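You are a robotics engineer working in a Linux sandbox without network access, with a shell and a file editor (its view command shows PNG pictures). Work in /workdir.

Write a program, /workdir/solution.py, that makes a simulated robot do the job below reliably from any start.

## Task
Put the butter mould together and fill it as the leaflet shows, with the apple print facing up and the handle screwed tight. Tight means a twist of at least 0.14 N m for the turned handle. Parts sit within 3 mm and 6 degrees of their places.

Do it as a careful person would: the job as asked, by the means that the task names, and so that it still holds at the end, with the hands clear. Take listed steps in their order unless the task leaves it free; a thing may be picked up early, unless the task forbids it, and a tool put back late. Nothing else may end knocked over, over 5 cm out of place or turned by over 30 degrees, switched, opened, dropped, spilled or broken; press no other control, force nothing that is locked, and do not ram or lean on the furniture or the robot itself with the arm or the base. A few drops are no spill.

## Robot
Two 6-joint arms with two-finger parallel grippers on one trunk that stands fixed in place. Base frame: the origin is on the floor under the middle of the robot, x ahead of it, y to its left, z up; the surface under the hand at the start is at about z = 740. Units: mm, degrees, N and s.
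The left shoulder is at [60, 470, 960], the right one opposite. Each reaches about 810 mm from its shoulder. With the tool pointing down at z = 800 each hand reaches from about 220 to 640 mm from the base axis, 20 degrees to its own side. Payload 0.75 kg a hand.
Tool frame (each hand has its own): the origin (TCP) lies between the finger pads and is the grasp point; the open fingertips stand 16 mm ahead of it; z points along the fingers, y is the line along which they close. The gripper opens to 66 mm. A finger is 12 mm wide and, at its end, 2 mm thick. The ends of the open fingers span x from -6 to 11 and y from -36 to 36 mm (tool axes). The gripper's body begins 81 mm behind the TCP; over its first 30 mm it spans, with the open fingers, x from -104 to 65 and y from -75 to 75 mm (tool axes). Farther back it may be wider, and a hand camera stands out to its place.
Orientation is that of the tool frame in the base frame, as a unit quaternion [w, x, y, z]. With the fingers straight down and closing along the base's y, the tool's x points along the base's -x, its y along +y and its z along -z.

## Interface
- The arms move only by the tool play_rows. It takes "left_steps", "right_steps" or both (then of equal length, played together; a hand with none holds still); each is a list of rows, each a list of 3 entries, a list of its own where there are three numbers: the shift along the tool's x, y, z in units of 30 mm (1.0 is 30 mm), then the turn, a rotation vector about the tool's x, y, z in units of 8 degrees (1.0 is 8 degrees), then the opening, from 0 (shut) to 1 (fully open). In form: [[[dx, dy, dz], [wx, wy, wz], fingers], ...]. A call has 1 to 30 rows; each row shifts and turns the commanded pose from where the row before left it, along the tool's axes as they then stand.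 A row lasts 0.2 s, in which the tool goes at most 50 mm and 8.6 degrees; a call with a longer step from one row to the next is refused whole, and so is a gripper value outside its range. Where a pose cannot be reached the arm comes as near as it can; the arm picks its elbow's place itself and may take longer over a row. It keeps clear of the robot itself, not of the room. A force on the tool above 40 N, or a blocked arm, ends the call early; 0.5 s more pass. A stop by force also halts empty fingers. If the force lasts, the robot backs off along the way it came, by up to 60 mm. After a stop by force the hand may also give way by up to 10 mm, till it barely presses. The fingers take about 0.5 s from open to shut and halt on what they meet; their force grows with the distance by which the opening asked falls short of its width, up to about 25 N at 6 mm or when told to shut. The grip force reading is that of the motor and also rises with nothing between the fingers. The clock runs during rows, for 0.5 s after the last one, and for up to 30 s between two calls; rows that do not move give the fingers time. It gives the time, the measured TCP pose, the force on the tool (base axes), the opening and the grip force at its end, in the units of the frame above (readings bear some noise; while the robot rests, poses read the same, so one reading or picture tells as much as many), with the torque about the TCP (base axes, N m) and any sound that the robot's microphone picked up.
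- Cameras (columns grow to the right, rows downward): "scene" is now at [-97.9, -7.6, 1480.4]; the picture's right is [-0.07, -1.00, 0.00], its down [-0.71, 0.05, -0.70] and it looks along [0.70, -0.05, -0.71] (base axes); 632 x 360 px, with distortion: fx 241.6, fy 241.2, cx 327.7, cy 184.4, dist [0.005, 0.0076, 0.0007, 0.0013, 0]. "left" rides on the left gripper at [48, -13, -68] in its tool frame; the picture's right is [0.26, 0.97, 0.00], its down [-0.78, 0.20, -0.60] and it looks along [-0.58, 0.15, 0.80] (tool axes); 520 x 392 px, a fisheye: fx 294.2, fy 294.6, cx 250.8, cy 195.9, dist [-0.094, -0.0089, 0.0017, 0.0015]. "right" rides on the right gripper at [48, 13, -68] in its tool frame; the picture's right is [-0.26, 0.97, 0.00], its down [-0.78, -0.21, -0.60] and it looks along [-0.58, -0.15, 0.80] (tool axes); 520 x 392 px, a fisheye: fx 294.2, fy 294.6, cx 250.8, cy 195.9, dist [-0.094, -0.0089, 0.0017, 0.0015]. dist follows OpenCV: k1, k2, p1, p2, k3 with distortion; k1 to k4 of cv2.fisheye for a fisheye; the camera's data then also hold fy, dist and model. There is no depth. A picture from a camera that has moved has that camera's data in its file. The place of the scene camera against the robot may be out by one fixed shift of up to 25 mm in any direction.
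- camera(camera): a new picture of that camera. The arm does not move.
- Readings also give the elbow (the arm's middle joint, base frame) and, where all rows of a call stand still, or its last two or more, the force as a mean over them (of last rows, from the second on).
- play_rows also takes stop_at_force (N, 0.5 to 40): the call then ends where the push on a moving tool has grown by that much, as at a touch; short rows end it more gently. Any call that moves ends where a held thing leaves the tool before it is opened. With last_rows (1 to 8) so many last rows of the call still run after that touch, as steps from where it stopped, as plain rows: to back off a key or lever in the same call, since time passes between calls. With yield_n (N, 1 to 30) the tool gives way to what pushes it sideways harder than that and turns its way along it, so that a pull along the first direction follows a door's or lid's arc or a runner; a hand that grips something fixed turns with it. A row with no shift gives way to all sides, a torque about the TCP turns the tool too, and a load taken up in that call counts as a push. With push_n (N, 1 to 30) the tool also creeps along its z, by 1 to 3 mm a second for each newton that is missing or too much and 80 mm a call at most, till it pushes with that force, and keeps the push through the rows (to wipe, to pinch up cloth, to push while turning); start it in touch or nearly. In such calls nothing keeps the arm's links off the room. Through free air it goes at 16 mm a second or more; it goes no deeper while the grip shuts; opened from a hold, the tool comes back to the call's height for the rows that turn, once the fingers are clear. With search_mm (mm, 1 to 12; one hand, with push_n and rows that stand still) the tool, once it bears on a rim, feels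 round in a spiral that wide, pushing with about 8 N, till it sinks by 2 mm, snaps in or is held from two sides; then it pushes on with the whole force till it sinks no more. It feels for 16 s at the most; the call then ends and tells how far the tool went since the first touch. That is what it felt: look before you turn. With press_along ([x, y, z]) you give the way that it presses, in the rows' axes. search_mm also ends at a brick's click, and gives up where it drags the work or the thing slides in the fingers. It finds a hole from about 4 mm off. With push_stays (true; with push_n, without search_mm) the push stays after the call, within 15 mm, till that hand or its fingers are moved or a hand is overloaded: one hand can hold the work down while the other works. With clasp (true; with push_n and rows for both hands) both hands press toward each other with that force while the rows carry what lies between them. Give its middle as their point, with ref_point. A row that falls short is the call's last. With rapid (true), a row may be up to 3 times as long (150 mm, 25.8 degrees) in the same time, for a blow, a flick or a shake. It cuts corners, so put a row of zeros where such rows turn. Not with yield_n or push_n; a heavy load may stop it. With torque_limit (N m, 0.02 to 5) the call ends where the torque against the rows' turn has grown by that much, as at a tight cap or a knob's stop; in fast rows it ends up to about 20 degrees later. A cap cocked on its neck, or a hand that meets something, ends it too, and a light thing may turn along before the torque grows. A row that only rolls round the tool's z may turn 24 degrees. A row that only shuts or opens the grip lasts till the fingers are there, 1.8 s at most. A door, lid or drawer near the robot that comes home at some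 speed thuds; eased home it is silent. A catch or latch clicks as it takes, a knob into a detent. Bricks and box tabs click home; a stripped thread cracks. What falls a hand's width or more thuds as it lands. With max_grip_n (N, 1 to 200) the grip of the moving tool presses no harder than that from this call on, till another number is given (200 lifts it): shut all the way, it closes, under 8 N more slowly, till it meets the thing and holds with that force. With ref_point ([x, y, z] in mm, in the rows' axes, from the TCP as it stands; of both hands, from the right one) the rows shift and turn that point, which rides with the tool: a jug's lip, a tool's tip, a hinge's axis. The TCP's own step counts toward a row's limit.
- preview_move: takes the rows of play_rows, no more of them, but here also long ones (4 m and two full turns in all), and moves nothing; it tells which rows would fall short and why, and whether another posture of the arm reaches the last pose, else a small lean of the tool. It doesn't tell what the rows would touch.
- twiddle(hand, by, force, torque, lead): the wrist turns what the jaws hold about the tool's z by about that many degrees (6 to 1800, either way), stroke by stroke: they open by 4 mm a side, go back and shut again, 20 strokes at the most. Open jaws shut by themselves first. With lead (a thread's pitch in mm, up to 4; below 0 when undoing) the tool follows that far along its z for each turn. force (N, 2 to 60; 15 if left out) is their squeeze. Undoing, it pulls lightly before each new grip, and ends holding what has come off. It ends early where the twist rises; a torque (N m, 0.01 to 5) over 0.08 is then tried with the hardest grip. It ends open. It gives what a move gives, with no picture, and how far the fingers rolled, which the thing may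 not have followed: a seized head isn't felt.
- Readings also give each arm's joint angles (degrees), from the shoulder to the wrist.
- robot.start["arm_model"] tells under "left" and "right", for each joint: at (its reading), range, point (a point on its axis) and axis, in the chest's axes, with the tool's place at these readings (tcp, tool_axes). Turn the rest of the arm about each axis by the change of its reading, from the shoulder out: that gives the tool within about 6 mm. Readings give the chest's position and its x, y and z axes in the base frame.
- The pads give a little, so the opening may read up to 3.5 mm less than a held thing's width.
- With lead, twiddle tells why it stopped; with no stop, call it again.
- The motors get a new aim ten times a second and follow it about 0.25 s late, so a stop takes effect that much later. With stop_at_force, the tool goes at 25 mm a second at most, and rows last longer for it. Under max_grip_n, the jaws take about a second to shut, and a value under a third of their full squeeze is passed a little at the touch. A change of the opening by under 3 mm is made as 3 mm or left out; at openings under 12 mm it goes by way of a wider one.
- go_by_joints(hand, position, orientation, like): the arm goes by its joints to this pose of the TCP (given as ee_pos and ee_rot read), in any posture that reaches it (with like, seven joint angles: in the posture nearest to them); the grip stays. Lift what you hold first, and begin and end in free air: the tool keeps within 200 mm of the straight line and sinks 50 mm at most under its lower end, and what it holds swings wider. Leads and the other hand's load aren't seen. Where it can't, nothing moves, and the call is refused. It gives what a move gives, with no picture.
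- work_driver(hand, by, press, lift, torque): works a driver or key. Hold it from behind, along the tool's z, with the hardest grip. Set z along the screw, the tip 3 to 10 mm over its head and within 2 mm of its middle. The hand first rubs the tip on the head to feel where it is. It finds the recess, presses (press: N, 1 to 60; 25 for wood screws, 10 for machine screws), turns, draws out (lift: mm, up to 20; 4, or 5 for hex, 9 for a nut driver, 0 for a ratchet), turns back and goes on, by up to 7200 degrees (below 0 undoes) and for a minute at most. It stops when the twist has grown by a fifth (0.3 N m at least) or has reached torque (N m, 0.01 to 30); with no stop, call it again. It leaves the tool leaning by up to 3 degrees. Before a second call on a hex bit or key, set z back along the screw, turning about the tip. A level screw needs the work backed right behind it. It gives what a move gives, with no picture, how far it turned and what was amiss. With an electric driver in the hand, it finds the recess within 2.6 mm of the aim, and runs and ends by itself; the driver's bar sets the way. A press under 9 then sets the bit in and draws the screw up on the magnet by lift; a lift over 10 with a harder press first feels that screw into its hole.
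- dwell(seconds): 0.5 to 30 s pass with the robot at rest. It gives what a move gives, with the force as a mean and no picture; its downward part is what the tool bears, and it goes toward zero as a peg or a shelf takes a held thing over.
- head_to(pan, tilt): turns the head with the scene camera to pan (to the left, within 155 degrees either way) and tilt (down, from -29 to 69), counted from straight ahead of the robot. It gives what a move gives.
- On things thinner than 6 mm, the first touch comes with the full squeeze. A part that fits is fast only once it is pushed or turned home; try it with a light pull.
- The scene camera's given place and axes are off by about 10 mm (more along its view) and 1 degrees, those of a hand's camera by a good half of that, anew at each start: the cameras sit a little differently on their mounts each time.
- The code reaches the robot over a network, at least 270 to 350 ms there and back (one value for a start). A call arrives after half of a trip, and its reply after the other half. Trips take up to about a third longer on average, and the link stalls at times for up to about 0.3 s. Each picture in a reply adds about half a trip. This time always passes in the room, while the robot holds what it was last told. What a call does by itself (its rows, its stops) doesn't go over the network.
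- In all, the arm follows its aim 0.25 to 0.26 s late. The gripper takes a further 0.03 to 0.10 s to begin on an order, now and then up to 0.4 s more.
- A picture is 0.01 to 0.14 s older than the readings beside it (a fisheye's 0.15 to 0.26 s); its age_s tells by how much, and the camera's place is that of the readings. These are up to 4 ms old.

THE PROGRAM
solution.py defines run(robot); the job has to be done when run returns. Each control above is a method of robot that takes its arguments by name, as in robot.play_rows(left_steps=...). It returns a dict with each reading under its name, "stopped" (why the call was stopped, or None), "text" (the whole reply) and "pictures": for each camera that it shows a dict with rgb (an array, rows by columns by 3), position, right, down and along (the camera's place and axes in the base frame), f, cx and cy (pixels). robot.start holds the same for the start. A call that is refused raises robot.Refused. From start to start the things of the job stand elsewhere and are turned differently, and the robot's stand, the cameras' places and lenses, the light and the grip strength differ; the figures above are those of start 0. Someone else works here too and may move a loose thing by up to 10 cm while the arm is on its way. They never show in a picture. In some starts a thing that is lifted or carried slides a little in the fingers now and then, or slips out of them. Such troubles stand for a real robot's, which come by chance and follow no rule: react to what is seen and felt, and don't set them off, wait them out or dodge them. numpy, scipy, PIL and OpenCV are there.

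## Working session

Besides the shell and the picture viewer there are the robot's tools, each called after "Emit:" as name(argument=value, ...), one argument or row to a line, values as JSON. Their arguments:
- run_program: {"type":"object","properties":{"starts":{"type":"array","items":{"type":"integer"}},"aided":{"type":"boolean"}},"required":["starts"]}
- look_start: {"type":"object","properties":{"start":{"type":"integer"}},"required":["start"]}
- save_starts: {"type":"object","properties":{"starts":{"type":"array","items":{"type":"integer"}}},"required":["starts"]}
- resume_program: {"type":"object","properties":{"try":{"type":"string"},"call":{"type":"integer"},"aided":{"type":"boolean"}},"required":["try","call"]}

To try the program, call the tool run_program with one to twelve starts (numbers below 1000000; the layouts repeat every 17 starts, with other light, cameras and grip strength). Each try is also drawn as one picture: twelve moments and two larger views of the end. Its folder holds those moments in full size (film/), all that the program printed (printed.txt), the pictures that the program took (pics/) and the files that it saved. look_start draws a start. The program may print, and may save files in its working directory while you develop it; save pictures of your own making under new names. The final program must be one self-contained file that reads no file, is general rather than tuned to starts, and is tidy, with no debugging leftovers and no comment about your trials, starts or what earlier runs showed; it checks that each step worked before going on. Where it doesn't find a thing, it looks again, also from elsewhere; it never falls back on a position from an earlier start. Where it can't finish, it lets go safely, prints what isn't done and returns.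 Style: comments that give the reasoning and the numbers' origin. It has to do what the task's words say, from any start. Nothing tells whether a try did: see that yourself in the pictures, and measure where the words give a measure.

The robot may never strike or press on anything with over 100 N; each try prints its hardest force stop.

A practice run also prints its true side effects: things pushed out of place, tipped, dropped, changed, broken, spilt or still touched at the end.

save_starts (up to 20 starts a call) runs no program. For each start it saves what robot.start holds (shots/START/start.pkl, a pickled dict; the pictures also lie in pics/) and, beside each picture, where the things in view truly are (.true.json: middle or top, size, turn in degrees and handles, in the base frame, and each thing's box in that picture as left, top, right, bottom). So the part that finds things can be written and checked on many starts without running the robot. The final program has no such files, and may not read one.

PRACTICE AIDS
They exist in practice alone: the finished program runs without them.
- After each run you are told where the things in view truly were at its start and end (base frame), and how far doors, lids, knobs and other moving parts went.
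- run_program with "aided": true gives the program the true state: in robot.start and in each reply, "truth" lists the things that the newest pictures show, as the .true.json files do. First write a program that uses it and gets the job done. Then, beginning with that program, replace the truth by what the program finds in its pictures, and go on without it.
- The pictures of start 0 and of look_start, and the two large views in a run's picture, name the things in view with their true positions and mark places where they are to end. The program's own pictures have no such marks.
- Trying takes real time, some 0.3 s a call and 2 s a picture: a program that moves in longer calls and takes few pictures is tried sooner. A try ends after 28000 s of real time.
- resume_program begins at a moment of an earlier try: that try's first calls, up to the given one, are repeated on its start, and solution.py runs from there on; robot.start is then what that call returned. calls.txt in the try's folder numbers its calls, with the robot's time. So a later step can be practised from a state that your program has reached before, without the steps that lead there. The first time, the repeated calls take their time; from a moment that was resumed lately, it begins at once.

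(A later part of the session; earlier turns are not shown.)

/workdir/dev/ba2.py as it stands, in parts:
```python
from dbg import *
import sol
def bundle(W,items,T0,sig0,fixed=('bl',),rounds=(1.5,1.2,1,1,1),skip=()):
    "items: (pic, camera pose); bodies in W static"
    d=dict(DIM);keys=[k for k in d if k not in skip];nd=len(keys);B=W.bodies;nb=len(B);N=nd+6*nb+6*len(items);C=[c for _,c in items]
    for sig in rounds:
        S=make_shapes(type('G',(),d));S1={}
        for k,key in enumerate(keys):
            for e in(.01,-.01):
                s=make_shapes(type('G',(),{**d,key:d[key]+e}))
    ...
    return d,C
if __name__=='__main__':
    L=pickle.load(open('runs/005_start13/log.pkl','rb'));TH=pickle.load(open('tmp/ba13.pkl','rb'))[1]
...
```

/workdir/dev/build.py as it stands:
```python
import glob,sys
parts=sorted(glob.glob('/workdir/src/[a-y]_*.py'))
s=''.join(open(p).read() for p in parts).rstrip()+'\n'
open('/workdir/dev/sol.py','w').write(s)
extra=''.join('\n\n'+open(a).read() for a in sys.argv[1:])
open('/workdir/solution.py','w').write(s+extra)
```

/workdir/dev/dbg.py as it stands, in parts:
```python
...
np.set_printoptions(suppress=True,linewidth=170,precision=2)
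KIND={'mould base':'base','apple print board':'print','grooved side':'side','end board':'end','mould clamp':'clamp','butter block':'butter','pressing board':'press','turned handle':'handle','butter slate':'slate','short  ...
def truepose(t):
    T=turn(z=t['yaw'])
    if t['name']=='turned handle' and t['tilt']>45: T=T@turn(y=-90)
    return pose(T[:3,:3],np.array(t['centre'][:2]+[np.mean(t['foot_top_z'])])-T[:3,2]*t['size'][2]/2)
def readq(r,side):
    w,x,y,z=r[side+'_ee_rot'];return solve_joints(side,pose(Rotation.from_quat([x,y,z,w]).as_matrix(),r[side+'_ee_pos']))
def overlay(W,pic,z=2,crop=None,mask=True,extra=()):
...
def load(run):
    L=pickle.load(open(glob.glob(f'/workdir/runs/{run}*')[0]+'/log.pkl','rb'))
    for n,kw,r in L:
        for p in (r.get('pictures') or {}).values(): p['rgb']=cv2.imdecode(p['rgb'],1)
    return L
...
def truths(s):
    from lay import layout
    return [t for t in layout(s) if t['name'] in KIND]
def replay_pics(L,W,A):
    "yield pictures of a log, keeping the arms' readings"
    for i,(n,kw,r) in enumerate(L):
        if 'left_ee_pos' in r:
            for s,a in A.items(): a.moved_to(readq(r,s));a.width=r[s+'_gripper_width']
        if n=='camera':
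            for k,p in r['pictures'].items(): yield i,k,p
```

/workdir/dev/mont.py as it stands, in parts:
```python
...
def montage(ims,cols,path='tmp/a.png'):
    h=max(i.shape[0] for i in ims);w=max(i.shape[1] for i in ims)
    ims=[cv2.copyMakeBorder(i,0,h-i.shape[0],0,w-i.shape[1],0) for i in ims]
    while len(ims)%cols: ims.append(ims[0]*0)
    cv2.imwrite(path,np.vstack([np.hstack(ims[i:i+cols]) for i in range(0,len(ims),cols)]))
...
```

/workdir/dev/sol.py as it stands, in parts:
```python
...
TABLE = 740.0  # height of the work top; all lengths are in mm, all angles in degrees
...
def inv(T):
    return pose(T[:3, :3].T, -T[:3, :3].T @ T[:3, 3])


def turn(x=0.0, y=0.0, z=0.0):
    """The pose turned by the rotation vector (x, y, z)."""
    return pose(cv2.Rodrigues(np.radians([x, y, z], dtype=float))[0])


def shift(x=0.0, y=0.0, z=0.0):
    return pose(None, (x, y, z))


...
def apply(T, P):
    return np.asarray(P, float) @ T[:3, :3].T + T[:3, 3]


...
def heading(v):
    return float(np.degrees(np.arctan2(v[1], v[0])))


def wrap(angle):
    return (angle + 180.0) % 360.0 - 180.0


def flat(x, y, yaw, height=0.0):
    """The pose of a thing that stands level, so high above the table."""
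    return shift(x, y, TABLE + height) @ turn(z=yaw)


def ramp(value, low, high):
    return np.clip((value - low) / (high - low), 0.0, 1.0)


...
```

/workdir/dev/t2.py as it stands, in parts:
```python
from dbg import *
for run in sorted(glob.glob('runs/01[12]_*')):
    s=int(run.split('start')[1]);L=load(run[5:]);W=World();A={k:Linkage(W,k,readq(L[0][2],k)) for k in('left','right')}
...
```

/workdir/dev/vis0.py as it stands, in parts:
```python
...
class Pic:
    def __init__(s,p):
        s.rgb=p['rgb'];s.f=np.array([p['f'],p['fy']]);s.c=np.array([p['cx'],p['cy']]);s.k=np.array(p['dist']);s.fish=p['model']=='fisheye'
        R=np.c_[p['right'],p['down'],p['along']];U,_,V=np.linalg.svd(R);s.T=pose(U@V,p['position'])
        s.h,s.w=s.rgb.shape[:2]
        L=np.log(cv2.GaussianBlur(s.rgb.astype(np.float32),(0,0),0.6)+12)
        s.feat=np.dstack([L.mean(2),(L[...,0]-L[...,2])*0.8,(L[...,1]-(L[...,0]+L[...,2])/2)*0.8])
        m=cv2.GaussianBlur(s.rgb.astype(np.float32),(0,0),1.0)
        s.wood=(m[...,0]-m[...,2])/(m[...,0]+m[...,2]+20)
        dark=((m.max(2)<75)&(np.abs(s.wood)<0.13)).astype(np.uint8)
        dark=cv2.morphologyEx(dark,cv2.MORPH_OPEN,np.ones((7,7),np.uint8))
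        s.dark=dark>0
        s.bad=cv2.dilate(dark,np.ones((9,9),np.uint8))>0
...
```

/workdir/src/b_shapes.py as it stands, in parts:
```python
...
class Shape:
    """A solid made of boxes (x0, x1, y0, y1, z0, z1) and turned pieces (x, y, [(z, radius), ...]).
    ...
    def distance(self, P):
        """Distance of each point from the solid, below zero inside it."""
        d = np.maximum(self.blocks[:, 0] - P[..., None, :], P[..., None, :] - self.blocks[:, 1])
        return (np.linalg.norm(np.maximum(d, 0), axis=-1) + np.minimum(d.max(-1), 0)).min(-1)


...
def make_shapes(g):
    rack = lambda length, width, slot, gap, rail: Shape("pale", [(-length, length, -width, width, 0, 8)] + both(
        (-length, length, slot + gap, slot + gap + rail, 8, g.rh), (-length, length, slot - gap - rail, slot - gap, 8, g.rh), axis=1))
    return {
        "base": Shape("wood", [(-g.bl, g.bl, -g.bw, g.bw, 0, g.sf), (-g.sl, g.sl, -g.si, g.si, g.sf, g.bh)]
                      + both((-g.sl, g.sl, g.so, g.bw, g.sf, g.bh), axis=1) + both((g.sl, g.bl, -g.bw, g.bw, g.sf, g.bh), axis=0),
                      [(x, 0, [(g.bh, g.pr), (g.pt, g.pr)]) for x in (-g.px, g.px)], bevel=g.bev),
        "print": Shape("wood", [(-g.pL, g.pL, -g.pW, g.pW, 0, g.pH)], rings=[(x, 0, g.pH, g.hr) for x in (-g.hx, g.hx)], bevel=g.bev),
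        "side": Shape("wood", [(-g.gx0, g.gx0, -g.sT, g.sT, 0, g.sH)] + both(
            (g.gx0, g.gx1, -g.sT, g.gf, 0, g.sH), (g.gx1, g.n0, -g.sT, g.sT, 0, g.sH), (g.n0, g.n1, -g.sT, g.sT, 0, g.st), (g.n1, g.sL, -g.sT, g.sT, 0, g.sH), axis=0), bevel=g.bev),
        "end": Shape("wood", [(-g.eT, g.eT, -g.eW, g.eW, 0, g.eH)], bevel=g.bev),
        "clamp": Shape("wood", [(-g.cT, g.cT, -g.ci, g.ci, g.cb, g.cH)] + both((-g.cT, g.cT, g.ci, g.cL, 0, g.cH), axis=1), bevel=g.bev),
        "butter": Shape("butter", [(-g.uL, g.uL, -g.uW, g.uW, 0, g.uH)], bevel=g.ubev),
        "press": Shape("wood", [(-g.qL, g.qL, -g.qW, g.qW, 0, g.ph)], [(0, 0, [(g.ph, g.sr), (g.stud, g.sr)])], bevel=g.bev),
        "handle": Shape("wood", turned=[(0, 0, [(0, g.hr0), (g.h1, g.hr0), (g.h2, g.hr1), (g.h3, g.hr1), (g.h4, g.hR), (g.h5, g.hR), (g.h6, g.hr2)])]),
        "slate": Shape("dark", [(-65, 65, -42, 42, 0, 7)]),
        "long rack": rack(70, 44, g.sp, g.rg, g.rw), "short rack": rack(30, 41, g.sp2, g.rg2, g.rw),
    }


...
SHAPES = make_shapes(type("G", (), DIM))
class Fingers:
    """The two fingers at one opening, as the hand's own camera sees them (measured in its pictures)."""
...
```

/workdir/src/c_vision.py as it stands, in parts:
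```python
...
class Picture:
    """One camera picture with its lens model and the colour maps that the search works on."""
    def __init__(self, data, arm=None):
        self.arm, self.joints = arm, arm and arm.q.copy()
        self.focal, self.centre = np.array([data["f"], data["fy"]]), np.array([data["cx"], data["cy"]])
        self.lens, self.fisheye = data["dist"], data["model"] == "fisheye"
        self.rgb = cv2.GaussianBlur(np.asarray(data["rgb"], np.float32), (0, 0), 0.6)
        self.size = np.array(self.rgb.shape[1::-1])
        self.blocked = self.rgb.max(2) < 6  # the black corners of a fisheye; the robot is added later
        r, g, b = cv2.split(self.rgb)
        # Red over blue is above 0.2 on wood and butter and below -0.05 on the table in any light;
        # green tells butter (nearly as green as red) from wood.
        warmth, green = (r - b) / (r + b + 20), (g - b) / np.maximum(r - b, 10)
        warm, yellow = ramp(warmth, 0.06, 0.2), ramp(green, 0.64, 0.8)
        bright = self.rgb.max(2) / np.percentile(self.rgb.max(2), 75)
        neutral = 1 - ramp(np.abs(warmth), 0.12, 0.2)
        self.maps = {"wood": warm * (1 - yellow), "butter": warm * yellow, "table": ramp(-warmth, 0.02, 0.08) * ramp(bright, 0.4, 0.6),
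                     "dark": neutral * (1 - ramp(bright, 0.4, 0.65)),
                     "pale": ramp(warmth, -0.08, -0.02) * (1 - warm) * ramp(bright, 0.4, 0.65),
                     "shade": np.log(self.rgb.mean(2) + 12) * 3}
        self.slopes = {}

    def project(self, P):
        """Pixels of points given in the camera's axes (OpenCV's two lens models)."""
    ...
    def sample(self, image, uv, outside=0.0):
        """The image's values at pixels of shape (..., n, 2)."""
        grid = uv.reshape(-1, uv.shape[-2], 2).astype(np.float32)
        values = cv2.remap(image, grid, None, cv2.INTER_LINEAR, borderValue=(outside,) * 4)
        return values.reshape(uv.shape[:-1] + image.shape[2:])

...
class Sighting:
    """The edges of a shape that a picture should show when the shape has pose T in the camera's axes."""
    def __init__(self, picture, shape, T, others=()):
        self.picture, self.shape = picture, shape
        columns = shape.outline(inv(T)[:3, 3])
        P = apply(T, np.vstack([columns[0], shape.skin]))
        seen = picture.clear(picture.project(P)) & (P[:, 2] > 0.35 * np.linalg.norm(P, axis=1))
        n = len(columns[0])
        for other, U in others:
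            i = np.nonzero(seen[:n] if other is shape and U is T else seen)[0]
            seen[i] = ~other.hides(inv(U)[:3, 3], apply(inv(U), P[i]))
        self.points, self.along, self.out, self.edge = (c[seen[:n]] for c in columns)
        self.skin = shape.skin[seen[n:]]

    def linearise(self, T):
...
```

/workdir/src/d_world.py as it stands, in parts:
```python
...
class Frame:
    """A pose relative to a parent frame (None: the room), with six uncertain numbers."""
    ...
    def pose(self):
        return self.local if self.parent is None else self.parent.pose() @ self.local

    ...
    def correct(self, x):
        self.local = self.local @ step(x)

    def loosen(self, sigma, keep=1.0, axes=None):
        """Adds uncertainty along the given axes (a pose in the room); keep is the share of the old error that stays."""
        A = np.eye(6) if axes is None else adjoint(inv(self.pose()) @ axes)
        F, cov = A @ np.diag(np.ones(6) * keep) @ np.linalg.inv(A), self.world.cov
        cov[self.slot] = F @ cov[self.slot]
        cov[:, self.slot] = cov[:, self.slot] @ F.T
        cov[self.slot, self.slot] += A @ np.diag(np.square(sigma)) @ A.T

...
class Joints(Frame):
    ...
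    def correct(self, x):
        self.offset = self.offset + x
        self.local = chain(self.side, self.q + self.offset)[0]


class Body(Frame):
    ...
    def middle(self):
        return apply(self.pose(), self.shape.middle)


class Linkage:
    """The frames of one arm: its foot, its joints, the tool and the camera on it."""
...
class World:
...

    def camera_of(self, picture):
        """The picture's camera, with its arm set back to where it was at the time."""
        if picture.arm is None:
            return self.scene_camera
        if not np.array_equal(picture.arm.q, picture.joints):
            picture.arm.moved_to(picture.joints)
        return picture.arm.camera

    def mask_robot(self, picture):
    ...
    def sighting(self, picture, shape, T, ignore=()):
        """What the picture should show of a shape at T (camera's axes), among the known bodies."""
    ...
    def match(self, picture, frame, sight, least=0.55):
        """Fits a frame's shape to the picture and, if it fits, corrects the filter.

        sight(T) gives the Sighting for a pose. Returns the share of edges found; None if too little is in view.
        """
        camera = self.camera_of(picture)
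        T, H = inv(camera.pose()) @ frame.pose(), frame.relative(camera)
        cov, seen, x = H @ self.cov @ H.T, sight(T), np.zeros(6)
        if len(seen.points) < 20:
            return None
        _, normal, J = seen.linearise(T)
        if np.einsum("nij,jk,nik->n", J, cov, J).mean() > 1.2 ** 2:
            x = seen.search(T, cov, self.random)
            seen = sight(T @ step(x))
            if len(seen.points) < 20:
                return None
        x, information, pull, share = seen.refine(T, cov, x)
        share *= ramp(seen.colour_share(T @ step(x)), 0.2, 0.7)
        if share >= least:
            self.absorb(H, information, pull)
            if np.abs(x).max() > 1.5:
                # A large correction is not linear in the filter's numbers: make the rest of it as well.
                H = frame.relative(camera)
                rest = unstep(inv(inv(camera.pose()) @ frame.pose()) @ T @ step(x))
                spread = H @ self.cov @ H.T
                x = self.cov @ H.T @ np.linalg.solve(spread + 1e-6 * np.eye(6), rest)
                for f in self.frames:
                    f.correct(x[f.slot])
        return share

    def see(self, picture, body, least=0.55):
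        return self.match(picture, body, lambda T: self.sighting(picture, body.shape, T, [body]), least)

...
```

```bash
cd /workdir; python - <<'EOF'
s=open('src/c_vision.py').read()
i=s.index('        # Red over blue');j=s.index('        self.slopes = {}')
s=s[:i]+'''        # Warmth is counted from the blue table's own, which takes out the colour cast: then slate
        # shows 0.12, the racks 0.19, wood and butter over 0.28. Green tells butter from wood.
        warmth, green = (r - b) / (r + b + 20), (g - b) / np.maximum(r - b, 10)
        blue = warmth[warmth < -0.04]
        warmth = warmth - (np.median(blue) if blue.size > 0.03 * r.size else -0.11)
        table, warm, yellow = 1 - ramp(warmth, 0.03, 0.08), ramp(warmth, 0.17, 0.3), ramp(green, 0.57, 0.68)
        bright = self.rgb.max(2) / np.percentile(self.rgb.max(2), 75)
        self.maps = {"wood": warm * (1 - yellow), "butter": warm * yellow, "table": table,
                     "grey": (1 - table) * (1 - ramp(warmth, 0.22, 0.34)),
                     "dark": (1 - warm) * (1 - ramp(bright, 0.4, 0.65)), "shade": np.log(self.rgb.mean(2) + 12) * 3}
'''+s[j:]
s=s.replace("        self.skin = shape.skin[seen[n:]]\n","        self.skin, self.in_view = shape.skin[seen[n:]], seen[n:].mean()\n")
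open('src/c_vision.py','w').write(s)
s=open('src/b_shapes.py').read()
s=s.replace('Shape("pale"','Shape("grey"').replace('"slate": Shape("dark"','"slate": Shape("grey"')
open('src/b_shapes.py','w').write(s)
s=open('src/d_world.py').read()
s=s.replace('''        if np.einsum("nij,jk,nik->n", J, cov, J).mean() > 1.2 ** 2:
''','''        spread = np.sqrt(np.einsum("nij,jk,nik->n", J, cov, J).mean())  # in pixels
        if spread > 5:
            # A wide search can mistake one edge for another unless most of the shape is in view.
            least = max(least, 0.7)
            if seen.in_view < 0.5:
                return None
        if spread > 1.2:
''').replace('''                spread = H @ self.cov @ H.T
                x = self.cov @ H.T @ np.linalg.solve(spread + 1e-6 * np.eye(6), rest)
                for f in self.frames:
                    f.correct(x[f.slot])
        return share
''','''                x = self.cov @ H.T @ np.linalg.solve(H @ self.cov @ H.T + 1e-6 * np.eye(6), rest)
                for f in self.frames:
                    f.correct(x[f.slot])
        return share if share >= least else 0.0
''')
s=s.replace('''    def camera_of(self''','''    def save(self):
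        return self.cov.copy(), list(self.bodies), [(f, dict(f.__dict__)) for f in self.frames]

    def restore(self, saved):
        self.cov, self.bodies, self.frames = saved[0].copy(), list(saved[1]), [f for f, _ in saved[2]]
        for frame, state in saved[2]:
            frame.__dict__.update(state)

    def camera_of(self''')
open('src/d_world.py','w').write(s)
EOF
cat > src/e_find.py <<'EOF'
# ------------------------------------------------------------ finding things

CELL = 4.0
GRID = np.stack(np.meshgrid(np.arange(160, 860, CELL), np.arange(-640, 640, CELL), indexing="ij"), -1)
ON_TABLE = np.array([1.0, 1.0, 0.02, 0.02, 0.02, 1.0])  # scales an uncertainty for a thing that stands level

LYING = shift(z=16.7) @ turn(y=-90) @ shift(z=-21)  # the handle on its side
# What is looked for, and the bodies that it consists of: (kind, pose in the group).
GROUPS = {kind: [(kind, np.eye(4))] for kind in ("base", "butter", "print", "press", "slate", "clamp")}
GROUPS["handle"] = [("handle", LYING)]
GROUPS["long rack"] = [("long rack", np.eye(4))] + [("side", turn(z=a) @ shift(y=-28.1, z=8)) for a in (0, 180)]
GROUPS["short rack"] = [("short rack", np.eye(4))] + [("end", turn(z=a) @ shift(x=-26.1, z=8)) for a in (90, 270)]


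def votes(world, pictures, colours, height):
    """For each grid cell at a height: how many pictures show one of the colours there, and how many show table."""
    points, yes, no = np.dstack([GRID, np.full(GRID.shape[:2], TABLE + height)]), 0.0, 0.0
    for picture in pictures:
        P = apply(inv(world.camera_of(picture).pose()), points)
        uv = picture.project(P)
        clear = picture.clear(uv) & (P[..., 2] > 0.4 * np.linalg.norm(P, axis=-1))
        yes = yes + clear * sum(picture.sample(picture.maps[c], uv) for c in colours)
        no = no + clear * picture.sample(picture.maps["table"], uv)
    return yes, no


def proposals(world, pictures, members, allowed, count):
    """Level poses at which cross-sections of the members best fit the space that the pictures leave for them."""
    coloured = [(SHAPES[kind], T) for kind, T in members if SHAPES[kind].colour == SHAPES[members[-1][0]].colour]
    skin = np.vstack([apply(T, shape.skin) for shape, T in coloured])
    low, high, reach = skin[:, 2].min(), skin[:, 2].max(), int(np.hypot(*skin[:, :2].T).max() / CELL) + 5
    window = np.dstack(np.meshgrid(*[np.arange(-reach, reach + 1) * CELL] * 2, indexing="ij"))
    yaws = np.arange(0, 180, 6.0 if reach > 20 else 10.0)
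    score = np.zeros((len(yaws), *GRID.shape[:2]), np.float32)
    heights = [low + 0.3 * (high - low), low + 0.75 * (high - low)]
    for height, above in [(h, 0) for h in heights] + [(heights[0], high + 22 - heights[0])] * (len(pictures) > 1):
        yes, no = votes(world, pictures, [coloured[0][0].colour], height + above)
        filled = (yes / (yes + 3 * no + 0.3)).astype(np.float32)
        for i, yaw in enumerate(yaws):
            P = apply(turn(z=-yaw), np.dstack([window, np.full(window.shape[:2], height)]))
            d = np.min([shape.distance(apply(inv(T), P)) for shape, T in coloured], 0)
            inside, ring = d < 1.0, (d > 4) & (d < 13)
            kernel = -0.5 * inside / inside.sum() if above else inside / inside.sum() - ring / ring.sum()
            score[i] += cv2.filter2D(filled, -1, kernel.astype(np.float32)) / 2
    score[:, ~allowed] = -1
    found = []
    for _ in range(count):
        i, a, b = np.unravel_index(score.argmax(), score.shape)
        if score[i, a, b] > 0.12:
            found.append(flat(*GRID[a, b], yaws[i]))
        near = np.abs(wrap(2 * (yaws - yaws[i]))) < 50 if reach > 12 else slice(None)
        score[near, max(a - 5, 0):a + 6, max(b - 5, 0):b + 6] = -1
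    return found


def hole_darkness(world, pictures, body):
    """How much darker than the rest a board is where the print board has its holes (log ratio)."""
    spots, ratios = np.array([(x, y, body.shape.boxes[0, 1, 2]) for y in (0, 18, -18) for x in (-38.8, 38.8)]), []
    for picture in pictures:
        P = apply(inv(world.camera_of(picture).pose()) @ body.pose(), spots)
        if picture.fisheye and picture.clear(picture.project(P)).all() and np.linalg.norm(P[0]) < 480:
            shade = picture.sample(picture.maps["shade"], picture.project(P)[None])[0] / 3
            ratios.append(np.median(shade[2:]) - shade[:2].mean())
    return np.median(ratios) if ratios else 0.2


def try_group(world, pictures, members, T, sigma):
    """Puts the members into the world at T and fits them to the pictures. Returns how well they fit, and the bodies."""
    kind, local = members[0]
    bodies = [Body(world, kind, None, T @ local, np.zeros(6))]
    # The butter may lie on its slate, or half on it.
    bodies[0].loosen(sigma * ON_TABLE + (kind == "butter") * np.array([0, 0, 4, 4, 4, 0]), axes=T)
    for kind, local in members[1:]:
        play = [3, 0.6, 0.1, 0.5, 0.05, 0.4] if kind == "side" else [0.5, 2, 0.1, 0.05, 0.5, 0.7]
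        bodies.append(Body(world, kind, bodies[0], local, play))
    far = {p: np.linalg.norm(world.camera_of(p).pose()[:3, 3] - T[:3, 3]) for p in pictures}
    fits = []
    for picture in sorted(pictures, key=far.get):
        shares = [world.see(picture, body, 0.6) for body in bodies[::-1]]
        fits += [(share, 1 / far[picture]) for share, body in zip(shares, bodies[::-1])
                 if share is not None and (body.parent or len(bodies) == 1)]
        if len(fits) >= 6 or (len(fits) >= 3 and not any(share for share, _ in fits)):
            break
    if not fits:
        return 0.0, bodies
    shares, weights = np.array(fits).T
    score = (shares * weights).sum() / (weights.sum() + 0.25 * weights.mean())  # one picture alone proves less
    if kind in ("print", "press") and (hole_darkness(world, pictures, bodies[0]) > 0.2) != (kind == "print"):
        score *= 0.5
    return score, bodies


def find(world, pictures, members, near=None, radius=150.0):
    """Adds the best-fitting instance of a group to the world and returns its bodies, or None."""
    allowed = np.ones(GRID.shape[:2], bool) if near is None else np.linalg.norm(GRID - near[:2], axis=-1) < radius
    kind = members[0][0]
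    for body in world.bodies:
        if {kind, body.kind} != {"butter", "slate"}:
            level = np.dstack([GRID, np.full(GRID.shape[:2], min(body.middle()[2], TABLE + 30))])
            allowed &= body.shape.distance(apply(inv(body.pose()), level)) > 10
    before, best, spins = world.save(), (0.55, None, None), range(0, 360, 45) if kind == "handle" else [0]
    for T in proposals(world, pictures, members, allowed, 4):
        for spin in spins:
            score, bodies = try_group(world, pictures, members, T @ turn(z=spin), np.array([4, 4, 4, 4, 4, 15 if kind == "handle" else 5]))
            if score > best[0]:
                best = score, bodies, world.save()
            world.restore(before)
        if best[0] > 0.8:
            break
    if best[1]:
        world.restore(best[2])
    world.last_score = best[0]
    return best[1]


EOF
cat > dev/t3.py <<'EOF'
from dbg import *
def err(b,TH):
    c=[t for t in TH if KIND[t['name']]==b.kind];t=min(c,key=lambda t:np.linalg.norm(truepose(t)[:2,3]-b.pose()[:2,3]));T=truepose(t)
    d=b.middle()-apply(T,b.shape.middle);ax=2 if b.kind=='handle' else 0;a=wrap(heading(b.pose()[:3,ax])-heading(T[:3,ax]))
    if b.kind not in('handle','side'): a=wrap(2*a)/2
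    return d,a
if __name__=='__main__':
  for run in sorted(glob.glob('runs/01[12]_*')):
    s=int(run.split('start')[1])
    if len(sys.argv)>1 and str(s) not in sys.argv[1:]: continue
    t0=time.time();L=load(run[5:]);W=World();A={k:Linkage(W,k,readq(L[0][2],k)) for k in('left','right')};TH=truths(s);pics=[]
    for i,k,p in replay_pics(L,W,A):
        pic=Picture(p,A.get(k))
        if k=='scene':
            U,_,V=np.linalg.svd(np.c_[p['right'],p['down'],p['along']]);W.scene_camera=Frame(W,None,pose(U@V,p['position']),[15,15,18,.8,.8,.8]);scene=pic
        if i in(6,8,23,25):
            f=Fingers(A[k].width);v=W.match(pic,A[k].tool,lambda T:Sighting(pic,f,T))
            if not v or v<.85: print('fingers',v)
        W.mask_robot(pic)
        if i not in(8,25,4): pics.append(pic)
    for T in proposals(W,[scene],GROUPS['base'],np.ones(GRID.shape[:2],bool),1): base=Body(W,'base',None,T,np.zeros(6));base.loosen(np.array([25,25,25,25,25,5])*ON_TABLE)
    print(s,'scene',*err(base,TH),W.see(scene,base))
    view=lambda p:W.sighting(p,base.shape,inv(W.camera_of(p).pose())@base.pose(),[base]).in_view
    print('  ',[(p.arm.side[0],round(float(view(p)),2),round(float(W.see(p,base) or 0),2)) for p in sorted(pics,key=view,reverse=True) if view(p)>.2])
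    W.see(scene,base);out=[]
    for g in ('long rack','short rack','butter','print','press','slate','clamp','clamp','handle'):
        B=find(W,pics+[scene],GROUPS[g]);out.append(f'{g}:{W.last_score:.2f}' if B else g+':NONE')
    print('  ',' '.join(out),round(time.time()-t0))
    E=[err(b,TH) for b in W.bodies];m=np.median([e[0] for e in E],0)
    print('  ',m,' '.join(f'{b.kind}:{np.linalg.norm(d-m):.1f}/{a:.1f}' for b,(d,a) in zip(W.bodies,E)))
EOF
python dev/build.py; python dev/t3.py
```

```text
12 scene [17. -5.  0.] 2.0 0.9614526621854989
   [('l', 1.0, 0.92), ('r', 1.0, 0.86), ('r', 0.8, 0.95), ('l', 0.83, 0.93), ('r', 0.78, 0.87), ('l', 0.71, 0.89), ('l', 0.57, 0.89), ('r', 0.26, 0.95), ('r', 0.36, 0.82), ('l', 0.37, 0.91)]
   long rack:0.88 short rack:0.84 butter:0.89 print:0.87 press:NONE slate:0.80 clamp:0.91 clamp:0.93 handle:0.84 9Traceback (most recent call last):
  File "/workdir/dev/t3.py", line 29, in <module>
    E=[err(b,TH) for b in W.bodies];m=np.median([e[0] for e in E],0)
       ~~~^^^^^^
  File "/workdir/dev/t3.py", line 3, in err
    c=[t for t in TH if KIND[t['name']]==b.kind];t=min(c,key=lambda t:np.linalg.norm(truepose(t)[:2,3]-b.pose()[:2,3]));T=truepose(t)
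                                                   ~~~^^^^^^^^^^^^^^^^^^^^^^^^^^^^^^^^^^^^^^^^^^^^^^^^^^^^^^^^^^^^^^^^^
ValueError: min() iterable argument is empty
```

```bash
cd /workdir; python - <<'EOF'
s=open('dev/t3.py').read()
s=s.replace("if KIND[t['name']]==b.kind];t=min","if KIND[t['name']]==b.kind]\n    if not c: return np.zeros(3),0\n    t=min")
s=s.replace("    print('  ',[(p.arm.side[0]","    _=('  ',[(p.arm.side[0]")
open('dev/t3.py','w').write(s)
EOF
python dev/t3.py
```

```text
12 scene [17. -5.  0.] 2.0 0.9614526621854989
   long rack:0.88 short rack:0.84 butter:0.89 print:0.87 press:NONE slate:0.80 clamp:0.91 clamp:0.93 handle:0.84 10
   [ 2.66 -2.69 -0.  ] base:0.7/-0.6 long rack:3.8/0.0 side:2.0/-0.8 side:2.2/-0.8 short rack:1.3/0.8 end:1.6/0.7 end:1.6/0.6 butter:2.0/-0.5 print:3.0/-0.2 slate:1.4/-0.2 clamp:2.1/-0.9 clamp:2.0/-0.5 handle:2.5/-0.3
0 scene [ 302. -186.    0.] 81.0 0.0
   long rack:0.83 short rack:0.82 butter:0.92 print:0.90 press:0.90 slate:0.90 clamp:0.87 clamp:0.90 handle:0.83 9
   [-5.17  0.49 -0.  ] base:359.3/81.0 long rack:1.2/-0.4 side:0.9/-0.4 side:0.7/-0.6 short rack:0.6/0.3 end:0.4/0.1 end:1.2/-0.3 butter:2.4/0.8 print:1.2/0.0 press:1.5/0.2 slate:0.4/-0.3 clamp:0.8/0.3 clamp:1.1/-0.3 handle:0.8/-0.3
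1 scene [  7. -23.   0.] -1.0 0.9843124891275296
   long rack:0.88 short rack:0.90 butter:0.94 print:0.89 press:NONE slate:0.93 clamp:0.92 clamp:0.88 handle:0.90 9
   [-4.28  1.93 -0.01] base:0.5/0.6 long rack:2.6/-0.1 side:1.7/-0.2 side:2.0/-0.2 short rack:0.3/-0.0 end:1.2/-0.1 end:0.8/0.0 butter:7.3/1.6 print:1.1/0.2 slate:1.0/0.1 clamp:1.6/-0.2 clamp:1.7/-0.1 handle:1.7/0.4
2 scene [12. 11.  0.] 1.0 0.9407327030238385
   long rack:NONE short rack:0.84 butter:0.93 print:0.90 press:NONE slate:0.89 clamp:0.80 clamp:0.88 handle:0.83 9
   [-0.58  0.91  0.  ] base:1.1/0.3 short rack:0.4/-0.0 end:0.9/-0.3 end:0.7/-0.4 butter:1.3/0.4 print:1.1/0.3 slate:0.7/-0.0 clamp:0.6/-0.1 clamp:1.2/0.2 handle:1.1/-0.1
4 scene [10.  9.  0.] -2.0 0.969742965382295
   long rack:0.84 short rack:0.86 butter:0.90 print:0.92 press:NONE slate:0.92 clamp:0.92 clamp:0.93 handle:0.84 9
   [-3.07 -1.51  0.01] base:1.1/0.3 long rack:0.7/-0.0 side:1.1/0.0 side:2.0/-0.0 short rack:1.5/-0.0 end:1.8/0.2 end:1.7/0.0 butter:1.4/0.3 print:2.0/-0.5 slate:0.9/0.0 clamp:0.8/0.4 clamp:1.5/-0.3 handle:2.7/-0.3
5 scene [ 422. -168.    0.] 51.0 0.0
   long rack:NONE short rack:NONE butter:0.59 print:NONE press:0.71 slate:0.89 clamp:0.92 clamp:0.95 handle:0.86 10
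   [ 2.89  0.63 -0.  ] base:451.8/51.0 butter:3.5/0.4 press:1.9/0.0 slate:0.0/-0.1 clamp:0.5/0.6 clamp:0.6/0.1 handle:0.5/0.3
6 scene [12. 13.  0.] -2.0 0.9109829127180333
   long rack:NONE short rack:0.89 butter:0.86 print:0.87 press:NONE slate:0.92 clamp:0.84 clamp:0.90 handle:0.84 9
   [ 3.02 -4.73 -0.  ] base:2.4/-0.6 short rack:1.3/0.2 end:0.7/-0.1 end:0.8/-0.1 butter:2.0/0.2 print:4.1/-0.2 slate:0.7/-0.1 clamp:1.6/-0.4 clamp:2.1/-0.4 handle:1.4/-0.3
7 scene [7. 0. 0.] 3.0 0.8950314467658802
   long rack:NONE short rack:0.90 butter:0.95 print:0.85 press:NONE slate:0.88 clamp:0.90 clamp:0.80 handle:0.82 9
   [ 9.01  3.66 -0.  ] base:1.3/0.5 short rack:0.5/0.6 end:0.4/0.3 end:0.4/1.2 butter:1.5/-0.1 print:2.5/0.0 slate:1.5/0.3 clamp:0.8/0.7 clamp:3.3/-0.2 handle:1.4/0.7
9 scene [ 24. 304.   0.] -39.0 0.0
   long rack:NONE short rack:0.91 butter:0.91 print:0.89 press:NONE slate:0.94 clamp:0.90 clamp:0.88 handle:0.85 9
   [11.85 -4.61 -0.  ] base:308.8/-32.3 short rack:1.7/-0.9 end:2.7/-0.4 end:2.4/-0.9 butter:1.2/-0.6 print:3.2/-0.1 slate:1.3/-0.5 clamp:3.0/-0.7 clamp:3.5/-0.9 handle:0.6/-0.1
```

```bash
cd /workdir; cat > /tmp/p.py <<'EOF'
s=open('dev/t3.py').read()
s=s.replace("if __name__=='__main__':","""import sol
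_tg=sol.try_group
def tg(W,pics,mem,T,sg):
    r=_tg(W,pics,mem,T,sg)
    if len(sys.argv)>1 and mem[0][0] in('press','long rack','base'): print('    try',mem[0][0],T[:2,3],round(heading(T[:2,0])),round(r[0],2),err(r[1][-1],TH),hole_darkness(W,pics,r[1][0]) if mem[0][0]=='press' else '')
    return r
sol.try_group=tg
if __name__=='__main__':""")
open('dev/t3.py','w').write(s)
EOF
python /tmp/p.py; python dev/t3.py 7 2
```

```text
2 scene [12. 11.  0.] 1.0 0.9407327030238385
    try long rack [ 580. -192.] 102 0.0 (array([  10.51, -536.84,    0.  ]), -12.0) 
    try long rack [ 584. -216.] 102 0.0 (array([  14.51, -560.84,    0.  ]), -12.0) 
    try long rack [ 576. -168.] 102 0.0 (array([   6.51, -512.84,    0.  ]), -12.0) 
    try long rack [ 632. -208.] 96 0.0 (array([  62.05, -549.94,    0.  ]), -18.0) 
    try press [ 548. -384.] 80 0.0 (array([ 146., -684.,    0.]), 57.0) 0.02917099
    try press [ 544. -388.] 110 0.0 (array([ 142., -688.,    0.]), 87.0) 0.043269157
    try press [ 532. -400.] 30 0.0 (array([ 130., -700.,    0.]), 7.0) 0.09894085
    try press [ 532. -392.] 160 0.0 (array([ 130., -692.,    0.]), -43.0) 0.021362543
   long rack:NONE short rack:0.84 butter:0.93 print:0.90 press:NONE slate:0.89 clamp:0.80 clamp:0.88 handle:0.83 8
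   [-0.58  0.91  0.  ] base:1.1/0.3 short rack:0.4/-0.0 end:0.9/-0.3 end:0.7/-0.4 butter:1.3/0.4 print:1.1/0.3 slate:0.7/-0.0 clamp:0.6/-0.1 clamp:1.2/0.2 handle:1.1/-0.1
7 scene [7. 0. 0.] 3.0 0.8950314467658802
    try long rack [ 600. -112.] 102 0.0 (array([  -0.49, -426.84,    0.  ]), 12.0) 
    try long rack [ 600. -136.] 96 0.0 (array([  -0.95, -447.94,    0.  ]), 6.0) 
    try long rack [ 680. -232.] 150 0.0 (array([  36.95, -564.34,    0.  ]), -120.0) 
    try long rack [592. -52.] 96 0.0 (array([  -8.95, -363.94,    0.  ]), 6.0) 
    try press [ 468. -324.] 70 0.0 (array([-260., -722.,    0.]), 52.0) 0.12041807
    try press [ 464. -320.] 30 0.0 (array([-264., -718.,    0.]), 12.0) 0.032124996
    try press [ 468. -320.] 110 0.0 (array([-260., -718.,    0.]), -88.0) 0.13206792
    try press [ 464. -320.] 160 0.0 (array([-264., -718.,    0.]), -38.0) -0.0047307014
   long rack:NONE short rack:0.90 butter:0.95 print:0.85 press:NONE slate:0.88 clamp:0.90 clamp:0.80 handle:0.82 9
   [ 9.01  3.66 -0.  ] base:1.3/0.5 short rack:0.5/0.6 end:0.4/0.3 end:0.4/1.2 butter:1.5/-0.1 print:2.5/0.0 slate:1.5/0.3 clamp:0.8/0.7 clamp:3.3/-0.2 handle:1.4/0.7
```

```bash
cd /workdir; sed -i "s/    _=('  ',\[(p.arm.side/    print('  ',[(p.arm.side/" dev/t3.py; cat >> dev/t3.py <<'EOF'
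    if len(sys.argv)>1:
        ims=[overlay(W,p,.8) for p in pics[:6]]
        for h in(4,40):
            y,n=votes(W,pics+[scene],['wood'],h);ims.append(cv2.resize((np.dstack([y/(y+3*n+.3)]*3)*255).astype(np.uint8)[::-1,::-1],(416,230)))
        montage(ims,4)
EOF
python dev/t3.py 7 | grep -v try
```

```text
7 scene [7. 0. 0.] 3.0 0.8950314467658802
   [('l', 0.99, 0.88), ('l', 0.88, 0.87), ('l', 0.57, 0.86), ('r', 0.66, 0.9), ('l', 0.42, 0.86), ('l', 0.48, 0.88), ('l', 0.67, 0.86), ('r', 0.64, 0.95), ('l', 0.51, 0.91), ('r', 0.35, 0.99), ('r', 0.49, 0.86), ('r', 0.37, 0.91)]
   long rack:NONE short rack:0.90 butter:0.95 print:0.85 press:NONE slate:0.88 clamp:0.90 clamp:0.80 handle:0.82 9
   [ 9.01  3.66 -0.  ] base:1.3/0.5 short rack:0.5/0.6 end:0.4/0.3 end:0.4/1.2 butter:1.5/-0.1 print:2.5/0.0 slate:1.5/0.3 clamp:0.8/0.7 clamp:3.3/-0.2 handle:1.4/0.7
```

View /workdir/tmp/a.png

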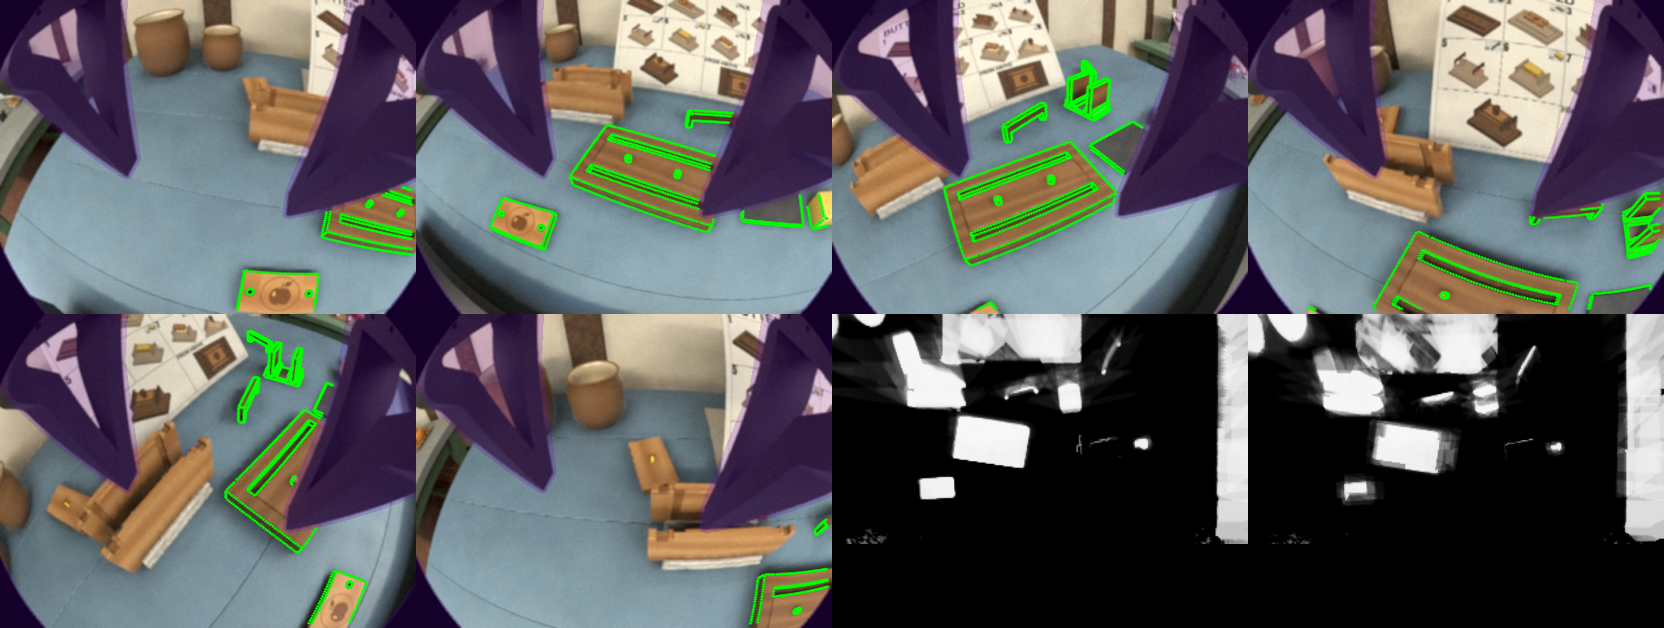

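```bash
cd /workdir; python - <<'EOF'
s=open('src/e_find.py').read()
i=s.index('def votes(');j=s.index('def hole_darkness')
s=s[:i]+'''def votes(world, pictures, colour, height):
    """For each grid cell at a height: how many pictures show the colour there, and how many show table."""
    points, yes, no = np.dstack([GRID, np.full(GRID.shape[:2], TABLE + height)]), 0.0, 0.0
    for picture in pictures:
        P = apply(inv(world.camera_of(picture).pose()), points)
        uv = picture.project(P)
        clear = picture.clear(uv) & (P[..., 2] > 0.4 * np.linalg.norm(P, axis=-1))
        yes = yes + clear * picture.sample(picture.maps[colour], uv)
        no = no + clear * picture.sample(picture.maps["table"], uv)
    return yes, no


def proposals(world, pictures, members, allowed, count):
    """Level poses at which a block of the group's size is filled with its colour and has table all round."""
    solids = [(SHAPES[kind], T) for kind, T in members]
    corners = np.vstack([apply(T, (s.boxes if len(s.boxes) else s.blocks).reshape(-1, 3)) for s, T in solids[-2:]])
    size = np.abs(corners).max(0)
    filled = empty = 0.0
    for height in (0.55 * size[2], 0.8 * size[2]):
        yes, no = votes(world, pictures, solids[-1][0].colour, height)
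        filled, empty = filled + yes / (yes + 3 * no + 0.3) / 2, empty + no / (no + 0.3) / 2
    reach = int(np.hypot(*size[:2]) / CELL) + 5
    window = np.dstack(np.meshgrid(*[np.arange(-reach, reach + 1) * CELL] * 2, indexing="ij"))
    yaws, score = np.arange(0, 180, 6.0), []
    for yaw in yaws:
        d = (np.abs(window @ turn(z=yaw)[:2, :2]) - size[:2]).max(-1)
        inside, ring = 1.0 * (d < 0), 1.0 * ((d > 3) & (d < 14))
        score.append(cv2.filter2D(filled, -1, inside / inside.sum()) + cv2.filter2D(empty, -1, ring / ring.sum()) - 1)
    score, found = np.where(allowed, score, -1), []
    for _ in range(count):
        i, a, b = np.unravel_index(score.argmax(), score.shape)
        if score[i, a, b] > 0.05:
            found.append(flat(*GRID[a, b], yaws[i]))
        alike = np.abs(wrap(2 * (yaws - yaws[i]))) < (50 if reach > 12 else 360)
        score[alike, max(a - 5, 0):a + 6, max(b - 5, 0):b + 6] = -1
    return found


'''+s[j:]
s=s.replace("allowed, 4):","allowed, 6):")
open('src/e_find.py','w').write(s)
s=open('dev/t3.py').read()
i=s.index("    for T in proposals(W,[scene]");j=s.index("    print(s,'scene'")
s=s[:i]+"    base=find(W,[scene],GROUPS['base'])[0];base.loosen(np.array([25,25,25,25,25,2])*ON_TABLE)\n"+s[j:]
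s=s.replace("['wood'],h","'wood',h").replace("    print('  ',[(p.arm.side","    _=('  ',[(p.arm.side")
open('dev/t3.py','w').write(s)
EOF
python dev/build.py; python dev/t3.py
```

```text
12 scene [ 9.2  -5.23  0.  ] 0.5174414884940006 0.9604843499178582
   long rack:0.88 short rack:0.84 butter:0.88 print:0.88 press:0.93 slate:0.89 clamp:0.91 clamp:0.93 handle:0.84 9
   [ 1.24 -3.83 -0.  ] base:1.0/-0.6 long rack:4.0/0.0 side:2.8/-0.9 side:2.9/-0.9 short rack:1.6/0.4 end:2.0/0.1 end:2.1/0.4 butter:2.4/-0.2 print:3.5/-0.3 press:5.0/0.1 slate:1.3/-0.1 clamp:2.5/-0.9 clamp:1.9/-0.6 handle:2.6/-0.4
0 scene [ -2.23 -10.32   0.  ] -0.9617424884541492 0.9565415793955631
   long rack:NONE short rack:0.85 butter:0.92 print:0.89 press:0.90 slate:0.90 clamp:0.90 clamp:0.86 handle:0.83 8
   [-2.57 -3.63 -0.  ] base:1.6/0.1 short rack:1.2/-0.1 end:1.0/-0.2 end:0.2/-0.5 butter:2.3/0.5 print:2.6/-0.2 press:4.2/-0.1 slate:0.4/-0.5 clamp:0.7/-0.6 clamp:1.2/0.0 handle:1.0/-0.4
1 scene [-24.08 -30.16   0.  ] -2.5356693669209562e-05 0.986383182071643
   long rack:0.87 short rack:0.90 butter:0.92 print:0.89 press:0.93 slate:0.92 clamp:0.76 clamp:0.75 handle:0.84 10
   [-11.26  -8.47  -0.02] base:11.6/-1.0 long rack:4.2/-1.8 side:5.0/-1.9 side:3.9/-1.9 short rack:4.8/-1.0 end:5.3/-1.2 end:5.4/-0.8 butter:3.4/-2.2 print:2.3/-1.5 press:2.3/-1.3 slate:6.3/-0.9 clamp:8.3/-1.9 clamp:7.6/-0.6 handle:7.0/-0.7
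2 scene [-10.3    7.51   0.  ] 0.3967571914515702 0.9408485771930254
   long rack:0.81 short rack:NONE butter:0.93 print:0.90 press:0.88 slate:0.72 clamp:0.80 clamp:0.82 handle:0.83 10
   [-2.66  3.35  0.  ] base:0.3/0.4 long rack:4.6/1.1 side:3.6/1.2 side:4.8/1.1 butter:1.8/0.5 print:1.3/0.4 press:3.6/0.6 slate:1.5/-0.1 clamp:2.1/0.0 clamp:2.1/0.3 handle:2.1/0.0
4 scene [-16.94  -9.84   0.  ] -0.5434815316760933 0.9707282927422713
   long rack:0.70 short rack:0.86 butter:0.91 print:0.92 press:0.95 slate:0.92 clamp:0.92 clamp:0.93 handle:0.84 9
   [-9.7  -5.65 -0.  ] base:1.7/0.1 long rack:0.5/-0.3 side:0.7/-0.3 side:1.4/-0.2 short rack:1.1/0.0 end:0.8/0.3 end:0.9/0.1 butter:1.8/0.1 print:2.7/-0.7 press:3.8/0.1 slate:0.2/0.0 clamp:0.8/0.4 clamp:1.1/-0.3 handle:2.8/-0.5
5 scene [40.92 21.95 -0.  ] 0.6717605224970384 0.8828382894290454
   long rack:NONE short rack:0.87 butter:0.92 print:NONE press:0.87 slate:NONE clamp:0.92 clamp:0.95 handle:0.86 9
   [ 9.26 11.74 -0.01] base:1.4/1.8 short rack:0.5/1.2 end:0.9/1.3 end:1.0/1.3 butter:2.2/0.5 press:7.5/1.7 clamp:0.9/1.3 clamp:3.5/0.7 handle:1.9/1.0
6 scene [26.96 20.79  0.  ] -0.08808705371234282 0.9126710147577889
   long rack:NONE short rack:0.89 butter:0.86 print:0.87 press:0.85 slate:0.92 clamp:0.83 clamp:0.90 handle:0.85 8
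   [ 5.99 -2.33 -0.  ] base:1.8/-0.5 short rack:1.8/0.2 end:1.2/-0.1 end:1.4/-0.1 butter:1.8/0.3 print:2.6/0.0 press:2.2/-0.7 slate:0.5/0.0 clamp:1.1/-0.3 clamp:2.1/-0.3 handle:1.8/-0.2
7 scene [22.34  0.02  0.  ] 0.41967429395390354 0.8967729084345759
   long rack:NONE short rack:0.92 butter:0.94 print:0.86 press:NONE slate:0.89 clamp:0.81 clamp:0.91 handle:0.82 9
   [10.12  1.05 -0.  ] base:1.1/0.4 short rack:0.4/0.3 end:0.2/-0.1 end:0.5/0.5 butter:1.3/-0.3 print:1.9/-0.1 slate:1.1/0.2 clamp:2.6/-0.4 clamp:0.8/0.5 handle:0.8/0.5Traceback (most recent call last):
  File "/workdir/dev/t3.py", line 30, in <module>
    base=find(W,[scene],GROUPS['base'])[0];base.loosen(np.array([25,25,25,25,25,2])*ON_TABLE)
         ~~~~~~~~~~~~~~~~~~~~~~~~~~~~~~^^^
TypeError: 'NoneType' object is not subscriptable
```

```bash
cd /workdir; python - <<'EOF'
s=open('src/e_find.py').read()
i=s.index('    filled = empty = 0.0');j=s.index('    reach = int(')
s=s[:i]+'''    # Seen from the robot, a low cut shows where the block begins and a high one where it ends.
    low, high = {"clamp": (0.6, 0.9), "handle": (0.35, 0.7)}.get(members[0][0], (0.25, 0.92))
    cuts = [votes(world, pictures, solids[-1][0].colour, share * size[2]) for share in (low, high)]
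    yes, no = np.minimum(cuts[0][0], cuts[1][0]), np.maximum(cuts[0][1], cuts[1][1])
    filled, empty = yes / (yes + 3 * no + 0.2), no / (no + 0.2)
'''+s[j:]
open('src/e_find.py','w').write(s)
EOF
python dev/build.py; python dev/t3.py 2>&1 | grep -v '^   \['
```

```text
12 scene [20.67 -5.46  0.  ] 0.5739877806632308 0.9605059988321142
   long rack:0.88 short rack:NONE butter:0.90 print:0.88 press:0.93 slate:0.92 clamp:0.93 clamp:0.90 handle:0.84 9
0 scene [13.09 -6.38  0.  ] -1.1161453245288442 0.9572877417545883
   long rack:0.85 short rack:0.83 butter:0.92 print:0.89 press:0.90 slate:0.89 clamp:0.90 clamp:0.86 handle:0.83 8
1 scene [ -9.02 -26.54   0.  ] -0.18838123199910228 0.9863512251112196
   long rack:0.87 short rack:0.89 butter:0.93 print:0.89 press:0.93 slate:0.91 clamp:0.93 clamp:NONE handle:0.90 8
2 scene [-2.69  7.49  0.  ] 0.32625287245531354 0.9401940299127636
   long rack:0.81 short rack:0.83 butter:0.93 print:0.91 press:0.88 slate:0.89 clamp:0.80 clamp:0.88 handle:0.83 8
4 scene [13.6  12.93  0.  ] -0.5534465602076182 0.9677471819273923
   long rack:0.85 short rack:0.85 butter:0.89 print:0.92 press:0.95 slate:0.91 clamp:0.93 clamp:0.92 handle:0.85 8
5 scene [ 6.08 39.45  0.  ] 0.7819130762865711 0.8858743788148528
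   long rack:0.81 short rack:0.84 butter:0.85 print:0.90 press:0.87 slate:NONE clamp:0.92 clamp:0.95 handle:0.86 9
6 scene [56.94 40.28 -0.  ] -0.038482965580271866 0.9148374931240568
   long rack:NONE short rack:NONE butter:0.87 print:0.81 press:0.81 slate:0.91 clamp:0.65 clamp:NONE handle:NONE 12
7 scene [15.52 22.95  0.  ] 0.6628464838340733 0.8949212368045535
   long rack:0.66 short rack:0.91 butter:0.94 print:0.85 press:0.84 slate:0.89 clamp:0.91 clamp:0.80 handle:0.82 9
9 scene [42.86  9.33  0.  ] 1.2857424232821586 0.7891518464113804
   long rack:0.81 short rack:NONE butter:0.86 print:0.88 press:0.82 slate:0.94 clamp:0.87 clamp:0.90 handle:0.85 8
```

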